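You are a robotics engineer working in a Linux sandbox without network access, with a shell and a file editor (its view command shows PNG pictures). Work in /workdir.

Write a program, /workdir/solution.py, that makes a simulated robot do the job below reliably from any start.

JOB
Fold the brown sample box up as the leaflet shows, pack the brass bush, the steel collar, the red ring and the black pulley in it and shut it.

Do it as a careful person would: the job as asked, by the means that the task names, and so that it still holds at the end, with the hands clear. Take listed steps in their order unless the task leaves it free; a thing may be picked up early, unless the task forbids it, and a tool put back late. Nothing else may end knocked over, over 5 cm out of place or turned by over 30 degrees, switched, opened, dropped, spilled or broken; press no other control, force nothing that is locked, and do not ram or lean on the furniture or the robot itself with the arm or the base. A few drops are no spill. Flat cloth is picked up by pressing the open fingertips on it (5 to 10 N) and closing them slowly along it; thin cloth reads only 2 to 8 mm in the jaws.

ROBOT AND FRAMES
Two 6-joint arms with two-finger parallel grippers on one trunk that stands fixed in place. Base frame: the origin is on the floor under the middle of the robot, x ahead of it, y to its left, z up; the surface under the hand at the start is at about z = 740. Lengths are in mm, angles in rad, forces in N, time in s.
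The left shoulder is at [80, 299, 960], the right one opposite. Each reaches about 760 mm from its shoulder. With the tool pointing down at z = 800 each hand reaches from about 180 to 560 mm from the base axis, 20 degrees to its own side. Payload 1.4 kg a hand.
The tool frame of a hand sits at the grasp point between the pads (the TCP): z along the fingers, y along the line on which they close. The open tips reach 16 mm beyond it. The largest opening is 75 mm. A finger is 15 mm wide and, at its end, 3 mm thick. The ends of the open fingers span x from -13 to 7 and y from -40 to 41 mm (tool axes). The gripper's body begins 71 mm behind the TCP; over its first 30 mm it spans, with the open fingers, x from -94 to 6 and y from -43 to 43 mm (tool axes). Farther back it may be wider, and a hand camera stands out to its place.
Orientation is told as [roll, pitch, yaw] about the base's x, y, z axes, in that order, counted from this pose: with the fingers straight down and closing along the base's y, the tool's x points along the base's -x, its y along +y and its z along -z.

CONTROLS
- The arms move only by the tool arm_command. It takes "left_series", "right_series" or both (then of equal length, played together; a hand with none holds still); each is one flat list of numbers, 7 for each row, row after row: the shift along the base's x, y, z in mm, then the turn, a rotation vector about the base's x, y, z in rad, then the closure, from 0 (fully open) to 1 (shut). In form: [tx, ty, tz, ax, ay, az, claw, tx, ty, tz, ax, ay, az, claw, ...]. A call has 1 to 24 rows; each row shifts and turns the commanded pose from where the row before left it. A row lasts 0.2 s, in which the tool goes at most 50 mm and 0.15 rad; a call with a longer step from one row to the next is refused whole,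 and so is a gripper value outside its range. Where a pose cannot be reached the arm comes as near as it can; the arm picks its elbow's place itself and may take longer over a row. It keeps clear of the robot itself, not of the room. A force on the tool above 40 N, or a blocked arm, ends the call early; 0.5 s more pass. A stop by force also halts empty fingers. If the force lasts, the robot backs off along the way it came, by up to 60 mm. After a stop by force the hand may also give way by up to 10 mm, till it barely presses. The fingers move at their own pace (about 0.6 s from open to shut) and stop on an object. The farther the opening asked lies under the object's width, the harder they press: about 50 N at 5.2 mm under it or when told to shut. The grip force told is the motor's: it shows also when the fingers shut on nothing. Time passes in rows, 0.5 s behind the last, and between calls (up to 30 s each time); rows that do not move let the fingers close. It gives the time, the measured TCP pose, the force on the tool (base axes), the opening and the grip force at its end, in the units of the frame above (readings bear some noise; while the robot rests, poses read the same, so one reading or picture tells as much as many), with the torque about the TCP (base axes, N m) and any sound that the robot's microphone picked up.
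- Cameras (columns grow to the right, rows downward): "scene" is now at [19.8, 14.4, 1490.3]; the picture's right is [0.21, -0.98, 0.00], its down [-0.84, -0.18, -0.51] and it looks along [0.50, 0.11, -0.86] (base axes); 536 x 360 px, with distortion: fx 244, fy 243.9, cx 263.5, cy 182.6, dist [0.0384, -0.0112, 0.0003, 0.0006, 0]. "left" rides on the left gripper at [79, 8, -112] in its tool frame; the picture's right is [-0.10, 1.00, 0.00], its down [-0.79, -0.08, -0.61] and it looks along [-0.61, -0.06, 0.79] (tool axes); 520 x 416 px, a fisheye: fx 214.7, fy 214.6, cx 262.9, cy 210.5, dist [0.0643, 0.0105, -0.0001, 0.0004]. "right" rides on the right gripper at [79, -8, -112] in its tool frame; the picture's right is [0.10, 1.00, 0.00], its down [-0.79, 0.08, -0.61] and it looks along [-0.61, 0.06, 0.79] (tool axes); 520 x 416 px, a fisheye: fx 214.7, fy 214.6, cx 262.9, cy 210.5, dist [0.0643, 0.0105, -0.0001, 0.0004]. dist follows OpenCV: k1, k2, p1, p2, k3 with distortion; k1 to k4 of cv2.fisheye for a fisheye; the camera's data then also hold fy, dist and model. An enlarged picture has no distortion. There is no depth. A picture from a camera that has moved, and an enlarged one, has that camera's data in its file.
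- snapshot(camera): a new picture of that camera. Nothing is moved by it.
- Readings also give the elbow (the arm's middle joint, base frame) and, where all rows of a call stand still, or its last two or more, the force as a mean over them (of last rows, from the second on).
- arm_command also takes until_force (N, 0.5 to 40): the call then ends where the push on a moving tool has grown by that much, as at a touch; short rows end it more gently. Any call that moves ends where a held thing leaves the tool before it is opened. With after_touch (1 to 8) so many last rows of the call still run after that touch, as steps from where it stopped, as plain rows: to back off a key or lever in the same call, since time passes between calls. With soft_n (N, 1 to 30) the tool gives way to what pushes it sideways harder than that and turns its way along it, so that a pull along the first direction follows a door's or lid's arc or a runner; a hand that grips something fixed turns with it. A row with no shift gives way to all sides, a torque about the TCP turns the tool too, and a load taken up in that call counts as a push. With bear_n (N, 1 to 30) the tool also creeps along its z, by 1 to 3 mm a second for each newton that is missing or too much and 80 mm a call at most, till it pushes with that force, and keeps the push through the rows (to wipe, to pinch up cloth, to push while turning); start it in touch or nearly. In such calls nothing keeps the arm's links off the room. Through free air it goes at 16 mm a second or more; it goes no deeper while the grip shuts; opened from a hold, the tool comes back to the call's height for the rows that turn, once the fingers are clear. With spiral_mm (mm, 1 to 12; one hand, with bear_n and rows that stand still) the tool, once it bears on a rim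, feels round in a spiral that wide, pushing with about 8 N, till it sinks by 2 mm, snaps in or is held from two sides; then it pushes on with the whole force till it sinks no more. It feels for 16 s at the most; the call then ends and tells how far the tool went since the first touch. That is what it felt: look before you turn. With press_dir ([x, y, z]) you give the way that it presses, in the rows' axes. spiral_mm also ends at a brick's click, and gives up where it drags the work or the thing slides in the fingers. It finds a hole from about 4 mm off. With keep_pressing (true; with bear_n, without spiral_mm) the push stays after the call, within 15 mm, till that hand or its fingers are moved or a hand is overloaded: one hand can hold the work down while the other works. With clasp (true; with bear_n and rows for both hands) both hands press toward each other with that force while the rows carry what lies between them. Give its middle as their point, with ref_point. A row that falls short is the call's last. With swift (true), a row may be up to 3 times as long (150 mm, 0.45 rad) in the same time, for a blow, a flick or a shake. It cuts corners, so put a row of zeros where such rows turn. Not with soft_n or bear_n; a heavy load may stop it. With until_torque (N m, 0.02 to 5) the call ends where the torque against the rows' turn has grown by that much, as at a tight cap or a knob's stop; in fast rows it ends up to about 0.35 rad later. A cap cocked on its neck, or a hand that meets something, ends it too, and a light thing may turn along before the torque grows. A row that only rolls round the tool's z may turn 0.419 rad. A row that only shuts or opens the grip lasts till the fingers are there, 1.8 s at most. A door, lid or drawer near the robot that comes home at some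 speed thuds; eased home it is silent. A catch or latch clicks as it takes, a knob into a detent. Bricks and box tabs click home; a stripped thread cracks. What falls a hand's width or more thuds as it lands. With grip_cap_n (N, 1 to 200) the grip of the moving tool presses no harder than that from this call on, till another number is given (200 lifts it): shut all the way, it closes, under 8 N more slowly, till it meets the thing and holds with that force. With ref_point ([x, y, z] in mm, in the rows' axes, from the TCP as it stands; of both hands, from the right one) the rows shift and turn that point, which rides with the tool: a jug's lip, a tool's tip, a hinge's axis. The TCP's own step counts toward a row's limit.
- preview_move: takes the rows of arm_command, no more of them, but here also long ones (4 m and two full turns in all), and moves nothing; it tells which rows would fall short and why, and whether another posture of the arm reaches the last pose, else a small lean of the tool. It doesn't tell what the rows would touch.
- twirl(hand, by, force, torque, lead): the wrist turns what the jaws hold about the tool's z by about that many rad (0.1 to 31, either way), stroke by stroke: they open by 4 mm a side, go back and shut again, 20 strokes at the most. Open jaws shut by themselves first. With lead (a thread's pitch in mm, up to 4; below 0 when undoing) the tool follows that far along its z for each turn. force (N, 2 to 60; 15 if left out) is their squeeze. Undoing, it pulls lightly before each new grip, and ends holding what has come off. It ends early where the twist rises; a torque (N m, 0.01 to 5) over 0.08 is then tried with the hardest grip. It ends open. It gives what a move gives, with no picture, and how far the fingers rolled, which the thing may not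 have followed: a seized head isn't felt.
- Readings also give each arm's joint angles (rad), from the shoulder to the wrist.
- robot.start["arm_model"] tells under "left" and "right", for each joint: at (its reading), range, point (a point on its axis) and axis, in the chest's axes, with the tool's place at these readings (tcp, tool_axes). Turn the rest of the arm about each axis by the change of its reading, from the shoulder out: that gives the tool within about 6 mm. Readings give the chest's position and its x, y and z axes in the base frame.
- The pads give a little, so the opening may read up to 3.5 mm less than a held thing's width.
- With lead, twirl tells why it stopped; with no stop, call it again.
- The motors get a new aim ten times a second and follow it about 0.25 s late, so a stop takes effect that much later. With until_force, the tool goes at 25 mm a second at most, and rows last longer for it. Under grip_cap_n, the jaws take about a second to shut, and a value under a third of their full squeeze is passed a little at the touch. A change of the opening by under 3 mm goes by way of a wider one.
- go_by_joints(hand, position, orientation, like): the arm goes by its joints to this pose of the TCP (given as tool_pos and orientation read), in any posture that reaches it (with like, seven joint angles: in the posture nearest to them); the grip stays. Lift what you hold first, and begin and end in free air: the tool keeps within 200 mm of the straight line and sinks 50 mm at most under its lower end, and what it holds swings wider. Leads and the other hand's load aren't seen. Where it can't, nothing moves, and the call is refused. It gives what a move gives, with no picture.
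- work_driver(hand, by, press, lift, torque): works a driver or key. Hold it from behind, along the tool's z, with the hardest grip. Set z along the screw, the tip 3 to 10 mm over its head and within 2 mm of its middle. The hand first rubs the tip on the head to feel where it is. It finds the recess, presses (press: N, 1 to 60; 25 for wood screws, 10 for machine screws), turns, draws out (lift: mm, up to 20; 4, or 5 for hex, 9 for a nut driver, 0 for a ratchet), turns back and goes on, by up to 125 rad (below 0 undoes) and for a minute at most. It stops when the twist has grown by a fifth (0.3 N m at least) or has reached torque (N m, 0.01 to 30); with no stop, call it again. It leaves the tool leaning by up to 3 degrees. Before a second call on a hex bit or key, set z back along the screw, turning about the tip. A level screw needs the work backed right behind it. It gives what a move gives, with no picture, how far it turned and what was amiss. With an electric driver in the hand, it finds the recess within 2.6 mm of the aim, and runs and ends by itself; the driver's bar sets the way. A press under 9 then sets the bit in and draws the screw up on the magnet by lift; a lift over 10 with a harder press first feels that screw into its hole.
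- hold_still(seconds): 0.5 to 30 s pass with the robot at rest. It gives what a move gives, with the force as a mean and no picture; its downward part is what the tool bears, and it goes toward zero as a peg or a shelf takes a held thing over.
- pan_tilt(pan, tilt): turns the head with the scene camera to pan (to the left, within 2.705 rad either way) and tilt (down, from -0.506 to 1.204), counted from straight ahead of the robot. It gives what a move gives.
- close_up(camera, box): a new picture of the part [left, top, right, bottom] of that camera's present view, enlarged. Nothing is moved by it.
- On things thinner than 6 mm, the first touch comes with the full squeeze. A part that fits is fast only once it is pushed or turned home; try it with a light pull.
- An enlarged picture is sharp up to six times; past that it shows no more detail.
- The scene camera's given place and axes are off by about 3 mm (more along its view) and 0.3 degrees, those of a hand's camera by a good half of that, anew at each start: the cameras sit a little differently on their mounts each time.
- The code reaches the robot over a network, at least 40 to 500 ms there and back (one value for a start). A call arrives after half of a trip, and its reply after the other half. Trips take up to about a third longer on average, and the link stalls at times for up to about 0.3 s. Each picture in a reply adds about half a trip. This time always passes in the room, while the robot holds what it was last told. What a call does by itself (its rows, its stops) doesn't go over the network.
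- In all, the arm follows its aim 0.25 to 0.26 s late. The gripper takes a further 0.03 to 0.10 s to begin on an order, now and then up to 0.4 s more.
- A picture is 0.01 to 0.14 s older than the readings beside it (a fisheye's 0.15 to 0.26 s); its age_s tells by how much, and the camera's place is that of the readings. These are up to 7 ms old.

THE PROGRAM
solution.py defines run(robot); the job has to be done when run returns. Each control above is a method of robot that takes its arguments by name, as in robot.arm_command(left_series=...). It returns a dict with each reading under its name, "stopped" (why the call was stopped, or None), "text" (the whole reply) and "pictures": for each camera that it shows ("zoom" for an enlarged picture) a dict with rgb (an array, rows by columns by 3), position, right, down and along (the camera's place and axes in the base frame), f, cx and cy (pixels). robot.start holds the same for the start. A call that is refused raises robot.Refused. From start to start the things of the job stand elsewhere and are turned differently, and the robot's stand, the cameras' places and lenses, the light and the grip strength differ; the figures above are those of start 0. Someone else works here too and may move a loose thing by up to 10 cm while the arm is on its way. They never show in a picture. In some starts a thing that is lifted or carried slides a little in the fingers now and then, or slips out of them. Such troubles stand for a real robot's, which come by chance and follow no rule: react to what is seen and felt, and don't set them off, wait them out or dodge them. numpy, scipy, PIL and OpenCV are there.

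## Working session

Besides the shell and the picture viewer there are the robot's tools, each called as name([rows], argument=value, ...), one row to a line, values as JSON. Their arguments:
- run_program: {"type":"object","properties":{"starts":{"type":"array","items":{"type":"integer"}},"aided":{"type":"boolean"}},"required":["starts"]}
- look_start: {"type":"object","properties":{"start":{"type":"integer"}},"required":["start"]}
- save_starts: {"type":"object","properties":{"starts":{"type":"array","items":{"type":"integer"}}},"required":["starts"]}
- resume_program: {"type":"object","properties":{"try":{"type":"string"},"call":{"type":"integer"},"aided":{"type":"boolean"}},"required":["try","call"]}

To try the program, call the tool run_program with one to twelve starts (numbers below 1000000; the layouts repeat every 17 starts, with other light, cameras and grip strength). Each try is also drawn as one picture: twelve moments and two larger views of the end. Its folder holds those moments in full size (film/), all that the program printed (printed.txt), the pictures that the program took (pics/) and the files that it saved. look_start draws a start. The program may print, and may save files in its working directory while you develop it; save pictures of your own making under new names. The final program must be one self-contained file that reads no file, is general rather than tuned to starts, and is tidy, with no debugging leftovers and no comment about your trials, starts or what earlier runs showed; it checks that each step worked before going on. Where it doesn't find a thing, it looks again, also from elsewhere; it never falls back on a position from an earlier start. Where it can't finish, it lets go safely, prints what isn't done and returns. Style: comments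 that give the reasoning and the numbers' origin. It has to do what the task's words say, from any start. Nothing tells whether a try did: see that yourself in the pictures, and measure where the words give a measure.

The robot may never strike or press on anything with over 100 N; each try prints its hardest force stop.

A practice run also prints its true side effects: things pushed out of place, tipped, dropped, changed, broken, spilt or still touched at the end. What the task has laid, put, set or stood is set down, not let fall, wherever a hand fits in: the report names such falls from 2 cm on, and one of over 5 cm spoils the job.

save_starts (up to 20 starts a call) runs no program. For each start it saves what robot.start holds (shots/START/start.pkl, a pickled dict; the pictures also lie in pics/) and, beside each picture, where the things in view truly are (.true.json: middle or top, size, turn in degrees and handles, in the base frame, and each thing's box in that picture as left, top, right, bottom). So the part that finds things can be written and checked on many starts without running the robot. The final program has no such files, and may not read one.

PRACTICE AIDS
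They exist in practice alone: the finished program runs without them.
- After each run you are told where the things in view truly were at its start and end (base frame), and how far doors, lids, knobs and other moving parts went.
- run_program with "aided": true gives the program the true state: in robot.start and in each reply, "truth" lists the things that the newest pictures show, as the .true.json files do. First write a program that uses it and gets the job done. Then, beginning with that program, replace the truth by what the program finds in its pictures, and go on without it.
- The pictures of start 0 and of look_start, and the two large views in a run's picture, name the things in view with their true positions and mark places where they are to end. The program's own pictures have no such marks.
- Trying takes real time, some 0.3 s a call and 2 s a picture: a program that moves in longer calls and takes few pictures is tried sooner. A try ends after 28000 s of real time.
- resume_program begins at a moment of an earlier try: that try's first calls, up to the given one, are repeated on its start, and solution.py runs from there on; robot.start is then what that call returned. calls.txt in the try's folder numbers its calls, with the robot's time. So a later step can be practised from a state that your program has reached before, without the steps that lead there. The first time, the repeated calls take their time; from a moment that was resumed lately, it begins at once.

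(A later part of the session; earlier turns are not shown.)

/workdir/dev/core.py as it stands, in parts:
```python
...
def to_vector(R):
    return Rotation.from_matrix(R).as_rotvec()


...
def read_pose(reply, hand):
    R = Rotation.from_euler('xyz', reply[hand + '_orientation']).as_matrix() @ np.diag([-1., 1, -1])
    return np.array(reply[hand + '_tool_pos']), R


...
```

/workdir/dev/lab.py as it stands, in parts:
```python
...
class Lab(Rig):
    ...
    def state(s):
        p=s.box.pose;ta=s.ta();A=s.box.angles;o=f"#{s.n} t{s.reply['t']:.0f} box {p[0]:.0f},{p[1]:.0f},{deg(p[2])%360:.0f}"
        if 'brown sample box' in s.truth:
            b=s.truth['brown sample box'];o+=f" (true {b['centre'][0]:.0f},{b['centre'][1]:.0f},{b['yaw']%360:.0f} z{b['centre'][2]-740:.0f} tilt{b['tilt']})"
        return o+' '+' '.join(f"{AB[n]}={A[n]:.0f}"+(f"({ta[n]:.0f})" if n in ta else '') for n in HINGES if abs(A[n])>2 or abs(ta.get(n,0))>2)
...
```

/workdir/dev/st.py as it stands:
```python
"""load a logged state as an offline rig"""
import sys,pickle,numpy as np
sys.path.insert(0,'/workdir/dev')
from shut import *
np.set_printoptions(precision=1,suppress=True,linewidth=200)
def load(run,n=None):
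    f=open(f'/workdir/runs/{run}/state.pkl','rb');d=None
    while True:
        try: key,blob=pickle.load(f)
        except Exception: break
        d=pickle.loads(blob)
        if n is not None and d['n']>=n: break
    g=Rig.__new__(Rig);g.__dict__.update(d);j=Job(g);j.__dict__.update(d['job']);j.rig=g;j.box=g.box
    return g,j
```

View /workdir/v/a.png

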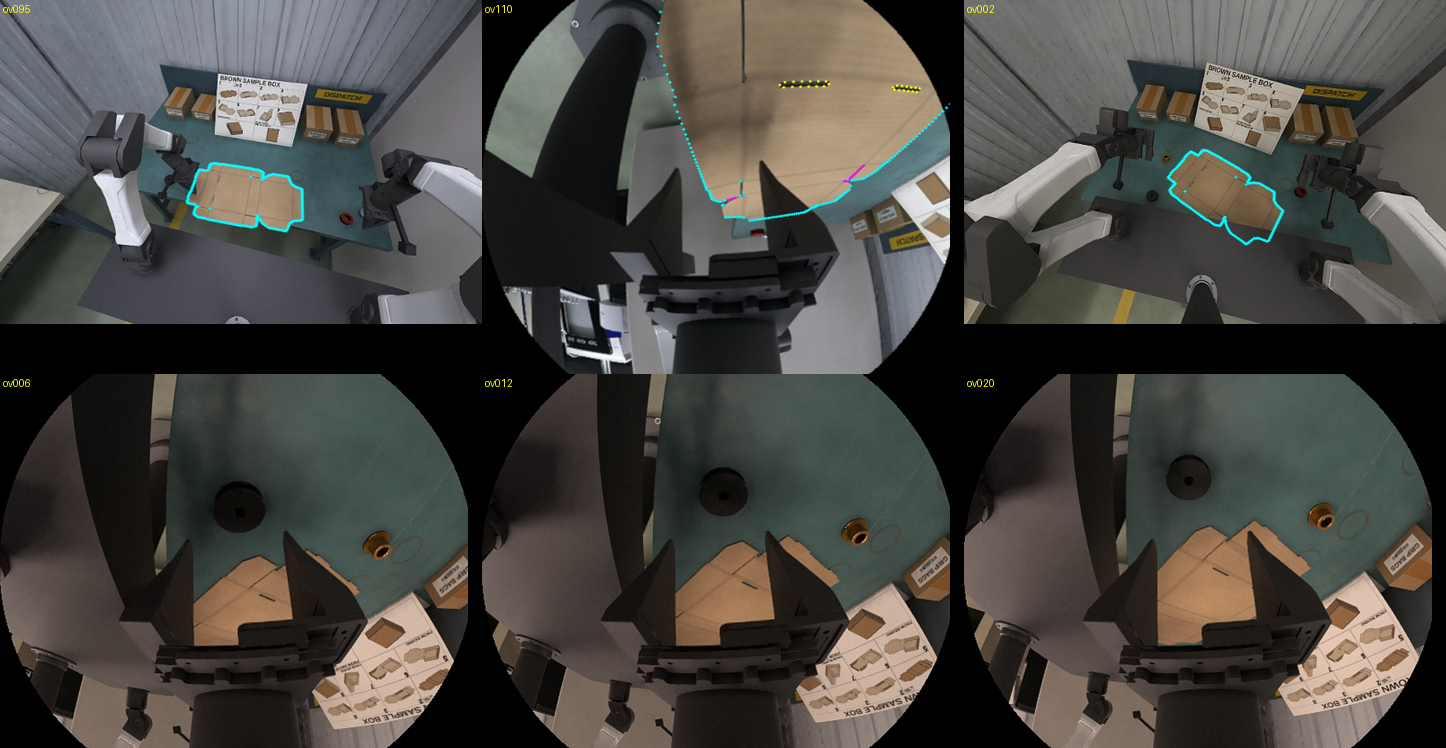

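```bash
cd /workdir/dev; cat > t24.py <<'E'
from st import *
f=open(f'/workdir/runs/{sys.argv[1]}/state.pkl','rb');h=sys.argv[2];lo,hi=map(int,sys.argv[3:5])
while True:
    try: key,blob=pickle.load(f)
    except Exception: break
    d=pickle.loads(blob)
    if not lo<=d['n']<=hi: continue
    p,R=read_pose(d['reply'],h);s,S=d['sent'][h]
    print(d['n'],'t%.1f'%d['reply']['t'],'read',p,'sent-read',s-p,deg(to_vector(S@R.T)),'x',R[:,0]*10,'z',R[:,2]*10,d['reply']['stopped'])
E
python3 t24.py 083_start101 left 4 16;python3 t24.py 080_start20 right 85 90; python3 t24.py 080_start32 left 61 64; python3 t24.py 083_start105 left 70 77
```

```text
4 t7.5 read [325.5 298.7 931.6] sent-read [ 0.5  2.  -2.2] [-0.3 -0.1  0. ] x [-7.8 -0.1 -6.3] z [ 6.3  0.1 -7.8] None
5 t13.8 read [227.1 272.2 810.2] sent-read [-0.6 -1.3 -5.3] [-0.3  0.2 -0.2] x [-3.4  9.3 -1.6] z [ 0.5 -1.5 -9.9] None
6 t13.8 read [227.1 272.2 810.2] sent-read [-0.6 -1.3 -5.3] [-0.3  0.2 -0.2] x [-3.4  9.3 -1.6] z [ 0.5 -1.5 -9.9] None
7 t15.1 read [226.3 272.3 806.6] sent-read [  0.7   4.3 -29.4] [-0.8  0.5 -0.5] x [-3.4  9.3 -1.6] z [ 0.5 -1.5 -9.9] None
8 t16.5 read [224.3 266.9 855.8] sent-read [  2.4   3.9 -26.6] [-0.2  0.1 -0.1] x [-3.4  9.3 -1.6] z [ 0.5 -1.5 -9.9] None
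9 t20.7 read [327.4 292.8 952.6] sent-read [  2.    6.9 -28.8] [-0.3 -0.5 -0.1] x [-7.8 -0.1 -6.2] z [ 6.2  0.  -7.8] None
10 t20.7 read [327.4 292.8 952.6] sent-read [  2.    6.9 -28.8] [-0.3 -0.5 -0.1] x [-7.8 -0.1 -6.2] z [ 6.2  0.  -7.8] None
11 t25.3 read [225.5 265.3 830.1] sent-read [  0.5   4.3 -30.4] [-0.6  0.8 -0.7] x [-3.4  9.3 -1.6] z [ 0.6 -1.5 -9.9] None
12 t25.3 read [225.5 265.3 830.1] sent-read [  0.5   4.3 -30.4] [-0.6  0.8 -0.7] x [-3.4  9.3 -1.6] z [ 0.6 -1.5 -9.9] None
13 t26.8 read [224.1 269.7 812.9] sent-read [ -3.8  13.4 -57.5] [-1.2  0.8 -0.6] x [-3.4  9.3 -1.6] z [ 0.5 -1.5 -9.9] None
14 t27.7 read [224.1 269.7 812.9] sent-read [-15.3  22.7 -95.7] [-1.7  0.9 -0.5] x [-3.4  9.3 -1.6] z [ 0.5 -1.5 -9.9] None
15 t28.5 read [224.1 269.7 812.9] sent-read [ -23.1   23.  -105.2] [-1.9  1.6 -0.5] x [-3.4  9.3 -1.6] z [ 0.5 -1.5 -9.9] None
16 t30.1 read [249.2 258.6 875.4] sent-read [ -21.2   23.1 -101.8] [-1.4  1.1 -0.6] x [-3.3  9.3 -1.5] z [ 0.5 -1.4 -9.9] None
85 t123.2 read [ 272.  -158.8  787.6] sent-read [-1.6  0.7 -2.1] [-0.   0.5  0.2] x [-10.   -0.3  -0.4] z [ 0.2  4.5 -8.9] None
86 t125.2 read [ 267.1 -155.8  767.5] sent-read [-0.7  0.5 -1.7] [0.2 0.2 0. ] x [-10.   -0.5  -0.3] z [ 0.1  4.5 -8.9] None
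87 t126.8 read [ 267.  -158.6  759.6] sent-read [ -3.3  -5.7 -11.4] [-1.8 -0.1  0.1] x [-10.   -0.5  -0.3] z [ 0.   4.4 -9. ] None
88 t127.8 read [ 267.  -158.6  759.6] sent-read [ -3.3  -5.7 -11.4] [-1.8 -0.1  0.1] x [-10.   -0.5  -0.3] z [ 0.   4.4 -9. ] None
89 t128.7 read [ 267.  -158.5  759.6] sent-read [ -3.3  -5.8 -11.4] [-1.8 -0.1  0.1] x [-10.   -0.5  -0.3] z [ 0.   4.4 -9. ] None
90 t130.3 read [ 267.  -158.4  759.6] sent-read [ -3.3  -5.9 -11.4] [-1.8 -0.1  0.1] x [-10.   -0.5  -0.3] z [ 0.   4.4 -9. ] None
61 t101.1 read [582.4 465.7 796. ] sent-read [-2.6 -1.7 -4.3] [-0.3  0.5  0.1] x [-9.1 -2.6 -3.1] z [ 3.   1.1 -9.5] None
62 t102.7 read [580.2 464.9 814.2] sent-read [ 0.5 -0.7  6. ] [ 0.1 -0.6  0.1] x [-9.2 -2.6 -2.9] z [ 2.8  1.  -9.6] None
63 t104.0 read [562.5 460.  920.1] sent-read [-239.6 -160.6    1.2] [  2.5 -19.1 -17.7] x [-9.1 -2.6 -3.1] z [ 2.9  1.1 -9.5] None
64 t105.0 read [561.8 459.  921.2] sent-read [-279.6 -139.7  -11.1] [ -3.2  20.4 -17.5] x [-9.2 -2.6 -3.1] z [ 2.9  1.  -9.5] None
70 t111.4 read [254.  170.  756.7] sent-read [-4.8 -0.4 -5.5] [-0.3  0.9  0.1] x [ 1.8  9.8 -0.3] z [  0.2  -0.4 -10. ] None
71 t112.2 read [253.1 169.6 756.1] sent-read [-12.7   2.4  -8.9] [-0.3  2.8  0.2] x [ 1.8  9.8 -0.3] z [  0.1  -0.4 -10. ] None
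72 t113.0 read [253.1 169.5 755.6] sent-read [-18.4   1.4 -18. ] [-1.5  4.9  0.5] x [ 1.8  9.8 -0.3] z [  0.1  -0.3 -10. ] None
73 t114.8 read [254.6 169.5 755.6] sent-read [-19.9   1.4 -18. ] [-1.5  5.3  0.3] x [ 1.8  9.8 -0.3] z [  0.2  -0.3 -10. ] None
74 t115.9 read [254.1 169.7 755.6] sent-read [  0.5 -11.1 -18.4] [-1.  20.5 -1.1] x [ 1.7  9.8 -0.3] z [  0.1  -0.3 -10. ] None
75 t116.9 read [249.  171.2 756. ] sent-read [  5.6 -12.6 -18.8] [-1.4 19.4 -0.7] x [ 1.8  9.8 -0.3] z [ -0.1  -0.3 -10. ] None
76 t117.7 read [248.9 171.2 756.2] sent-read [ 7.3 -3.1 59. ] [-0.3  1.   0.1] x [ 1.8  9.8 -0.3] z [ -0.1  -0.3 -10. ] None
77 t118.5 read [248.9 171.2 756.2] sent-read [-1.7 -0.5 77.4] [-0.2  0.1  0.1] x [ 1.8  9.8 -0.3] z [ -0.1  -0.3 -10. ] None
```

```bash
cd /workdir; wc -l dev/*.py | tail -50
```

```text
    63 dev/dry.py
     4 dev/ed.py
    53 dev/exp018.py
    36 dev/exp021.py
    78 dev/exp023.py
    29 dev/geo.py
    35 dev/kin.py
    80 dev/lab.py
    11 dev/m.py
   102 dev/mot.py
    77 dev/old_front.py
    65 dev/old_lid.py
    91 dev/old_shut.py
   281 dev/parts.py
    30 dev/pv.py
   178 dev/rig.py
   226 dev/shut.py
    14 dev/st.py
   557 dev/steps.py
    17 dev/t1.py
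    11 dev/t10.py
    19 dev/t11.py
     9 dev/t12.py
    17 dev/t13.py
    11 dev/t14.py
     9 dev/t15.py
     9 dev/t16.py
     9 dev/t17.py
    10 dev/t18.py
    11 dev/t19.py
    14 dev/t2.py
    20 dev/t20.py
     6 dev/t21.py
    10 dev/t22.py
     9 dev/t23.py
     9 dev/t24.py
     6 dev/t25.py
     8 dev/t26.py
    10 dev/t27.py
    13 dev/t28.py
    19 dev/t29.py
    15 dev/t3.py
    11 dev/t30.py
     6 dev/t4.py
    13 dev/t5.py
     7 dev/t6.py
    14 dev/t7.py
    20 dev/t8.py
    10 dev/t9.py
  3041 total
```

```bash
cd /workdir/dev; cat rig.py
```

```text
import re
import time
from core import *

# ---------------------------------------------------------------- moving

TIP = np.array([0, 0, 16.])                         # end of the shut fingers, in the tool frame
STIFFNESS = np.array([80, 80, 80, 10, 10, 10]) * 1e3  # N mm per rad, from how far a pushing arm trails its aim
DOWN = np.diag([-1., 1, -1])                        # tool axes with the fingers straight down


class Trouble(Exception):
    """A move or a step did not go as planned."""


def leaning(yaw, lean=0, toward=0):
    """Tool turned by yaw about the vertical, its body then leant toward a compass direction (all degrees)."""
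    return from_vector(rad(lean) * turn(Z, rad(toward)) @ Y) @ turn(Z, rad(yaw)) @ DOWN


class Rig:
    """The robot, with what has been seen of its errors and of the box."""

    def __init__(self, robot):
        self.robot, self.reply = robot, robot.start
        chest = np.array(robot.start['chest position'])
        self.chains = {h: Chain(robot.start['arm_model'][h], chest) for h in HANDS}
        self.box = Tracker(self.chains)
        self.sent = {h: read_pose(self.reply, h) for h in HANDS}
        self.opening = {h: 75. for h in HANDS}
        self.lag = {h: np.zeros(6) for h in HANDS}
        self.clicks = 0

    def call(self, name, **arguments):
        try:
            reply = getattr(self.robot, name)(**arguments)
        except self.robot.Refused as refusal:
            raise Trouble(str(refusal))
        self.reply = {**self.reply, **reply}
        self.clicks += sum(line.count('click') for line in re.findall(r'heard:.*', reply['text']))
        return reply

    def joints(self, hand):
        read = np.array(self.reply[hand + '_joint angles'])[Chain.USED]
        return self.chains[hand].inverse(*read_pose(self.reply, hand), read)[0]

    def width(self, hand):
        return self.reply[hand + '_grip_width']

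    def where(self, hand, at=TIP):
        """True place of a point of the tool, and the tool's true axes."""
        p, R = self.chains[hand].forward(self.joints(hand) + self.box.offsets(hand))[:2]
        return p + R @ at, R

    def picture(self, camera):
        # A hand camera's picture is up to 0.26 s old: it must not date from the end of the last move.
        time.sleep(0.3)
        picture = self.call('snapshot', camera=camera)['pictures'][camera]
        return self.box.view(picture, camera, self.joints(camera) if camera in HANDS else None)

    def look(self, camera):
        """Bring the box up to date from a new picture; the head camera helps where a hand's has lost it."""
        for eye in (camera, 'scene', camera):
            if self.box.follow(self.picture(eye)) and eye == camera:
                return
        raise Trouble('the box is not recognised')

    def solve(self, hand, point, R, at=TIP):
        """True joint angles that put the tool point `at` on `point`; None where there are none."""
        now = self.joints(hand)
        for seed in (now, np.r_[now[:5], 0]):
            q, miss = self.chains[hand].inverse(point - R @ at, R, seed, self.box.offsets(hand))
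            if miss < 1:
                return q

    def reaches(self, hand, poses, spare=0.06):
        """Whether all (point, R) are within reach with `spare` rad left in each joint for sag and pushing."""
        low, high = self.chains[hand].range.T + self.box.offsets(hand)
        solutions = (self.solve(hand, *pose) for pose in poses)
        return all(q is not None and (q > low + spare).all() and (q < high - spare).all() for q in solutions)

    def aim(self, hand, point, R, at=TIP, force=None, moment=0, opening=None):
        """The pose to send so that the tool point `at` truly comes to `point` and exerts a force (N) and a
        moment (N mm) there: the joints are springs, so each is sent its torque's worth beyond the place."""
        chain, q = self.chains[hand], self.solve(hand, point, R, at)
        if q is None:
            raise Trouble(f'the {hand} hand does not reach {np.round(point)}')
        if force is not None:
            points, axes = chain.forward(q)[2:]
            q = q + (axes * (np.cross(point - points, force) + moment)).sum(1) / STIFFNESS
        return *chain.forward(q - self.box.offsets(hand) + self.lag[hand])[:2], opening

    def rows(self, hand, way, step, spin):
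        (p, R), opening, rows = self.sent[hand], self.opening[hand], []
        for p1, R1, opening1 in way:
            opening1 = opening if opening1 is None else opening1
            swing = to_vector(R1 @ R.T)
            n = int(max(1, np.ceil(np.linalg.norm(p1 - p) / step), np.ceil(np.linalg.norm(swing) / spin)))
            # The fingers open in step with the way, but shut in one go: only that gives their full squeeze.
            first = min(opening1, max(opening, self.width(hand))) if opening1 > opening else opening1
            rows += [[*(p1 - p) / n, *swing / n, 1 - w / 75] for w in np.linspace(first, opening1, n + 1)[1:]]
            p, R, opening = p1, R1, opening1
        return rows

    def move(self, ways, step=45, spin=0.14, **options):
        """Send each hand along its way, a list of aims, by at most `step` mm and `spin` rad a row."""
        series = {h: self.rows(h, way, step, spin) for h, way in ways.items()}
        count = max(map(len, series.values()))
        for rows in series.values():
            rows += [[0] * 6 + rows[-1][6:]] * (count - len(rows))
        for first in range(0, count, 24):
            part = {h: np.array(rows[first:first + 24]) for h, rows in series.items()}
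            reply = self.call('arm_command', **{h + '_series': rows.ravel().tolist() for h, rows in part.items()},
                              **options)
            for h, rows in part.items():
                p, R = self.sent[h]
                for row in rows:
                    p, R = p + row[:3], from_vector(row[3:6]) @ R
                self.sent[h], self.opening[h] = (p, R), 75 * (1 - rows[-1, 6])
            if 'commanded pose is now the measured' in reply['text']:
                # A stop takes the load off both arms; one that only holds the work down has to bear on it again.
                idle = {h: [(*self.sent[h], None)] for h in HANDS if h not in ways}
                self.sent = {h: read_pose(reply, h) for h in HANDS}
                if idle:
                    self.move(idle, step=6)
            # Aims lie beyond their poses by the load's worth, and ways through the air have room to spare.
            short = np.array(re.findall(r'short by ([\d.]+) mm and ([\d.]+) rad', reply['text']) or [[0, 0]], float)
            if reply['stopped'] or (short.max(0) > [25 if step > 30 else 8, 0.15]).any():
                raise Trouble(reply['stopped'] or 'a pose was out of reach')

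    def push(self, hand, way, **options):
        """A move on which card may spring out of the jaws: that stops the robot, but here it is no loss."""
        for _ in range(4):
            try:
                return self.move({hand: way}, **options)
            except Trouble as trouble:
                if 'left the tool' not in str(trouble):
                    raise
                way = way[-1:]

    def wait(self, seconds):
        self.call('hold_still', seconds=seconds)

    def grip(self, hand, opening, **options):
        self.move({hand: [(*self.sent[hand], opening)]}, **options)

    def route(self, hand, point, R, at=TIP, opening=None, clear=70):
        """Aims that take the hand up till its tips are `clear` mm over the bench, across and down to a pose.
        The way across is straight in the joints, so that no joint meets its end on it."""
        chain = self.chains[hand]

        def raised(p, R):
            return p + Z * max(0, TABLE + clear - (p + R @ TIP)[2]), R

        goal = self.aim(hand, point, R, at, opening=opening)
        first = chain.inverse(*raised(*self.sent[hand]), self.joints(hand))[0]
        last = chain.inverse(*raised(*goal[:2]), self.solve(hand, point, R, at))[0]
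        count = int(abs(last - first).max() / 0.4) + 2
        way = [(*raised(*chain.forward(q)[:2]), None) for q in np.linspace(first, last, count)]
        # The goal is repeated for two rows, in which the arm comes to rest.
        return way[:-1] + [(*way[-1][:2], opening)] + [goal] * 3

    def learn_lag(self, hand):
        """In free air the gap between the aim and the reading is sag and friction; later aims allow for it."""
        q = self.joints(hand)
        self.lag[hand] = self.chains[hand].inverse(*self.sent[hand], q)[0] - q

    def travel(self, hand, point, R, at=TIP, opening=None, clear=70):
        self.move({hand: self.route(hand, point, R, at, opening, clear)}, grip_cap_n=200)
        self.learn_lag(hand)

    def settle(self, hand, point, R, at=TIP, within=1.5, tries=2):
        """Go the last bit to a pose in free air and work off what sag and friction leave of the way."""
        for _ in range(tries):
            self.move({hand: [self.aim(hand, point, R, at)] * 2}, step=15)
            self.learn_lag(hand)
            if np.linalg.norm(self.where(hand, at)[0] - point) < within:
                break
```

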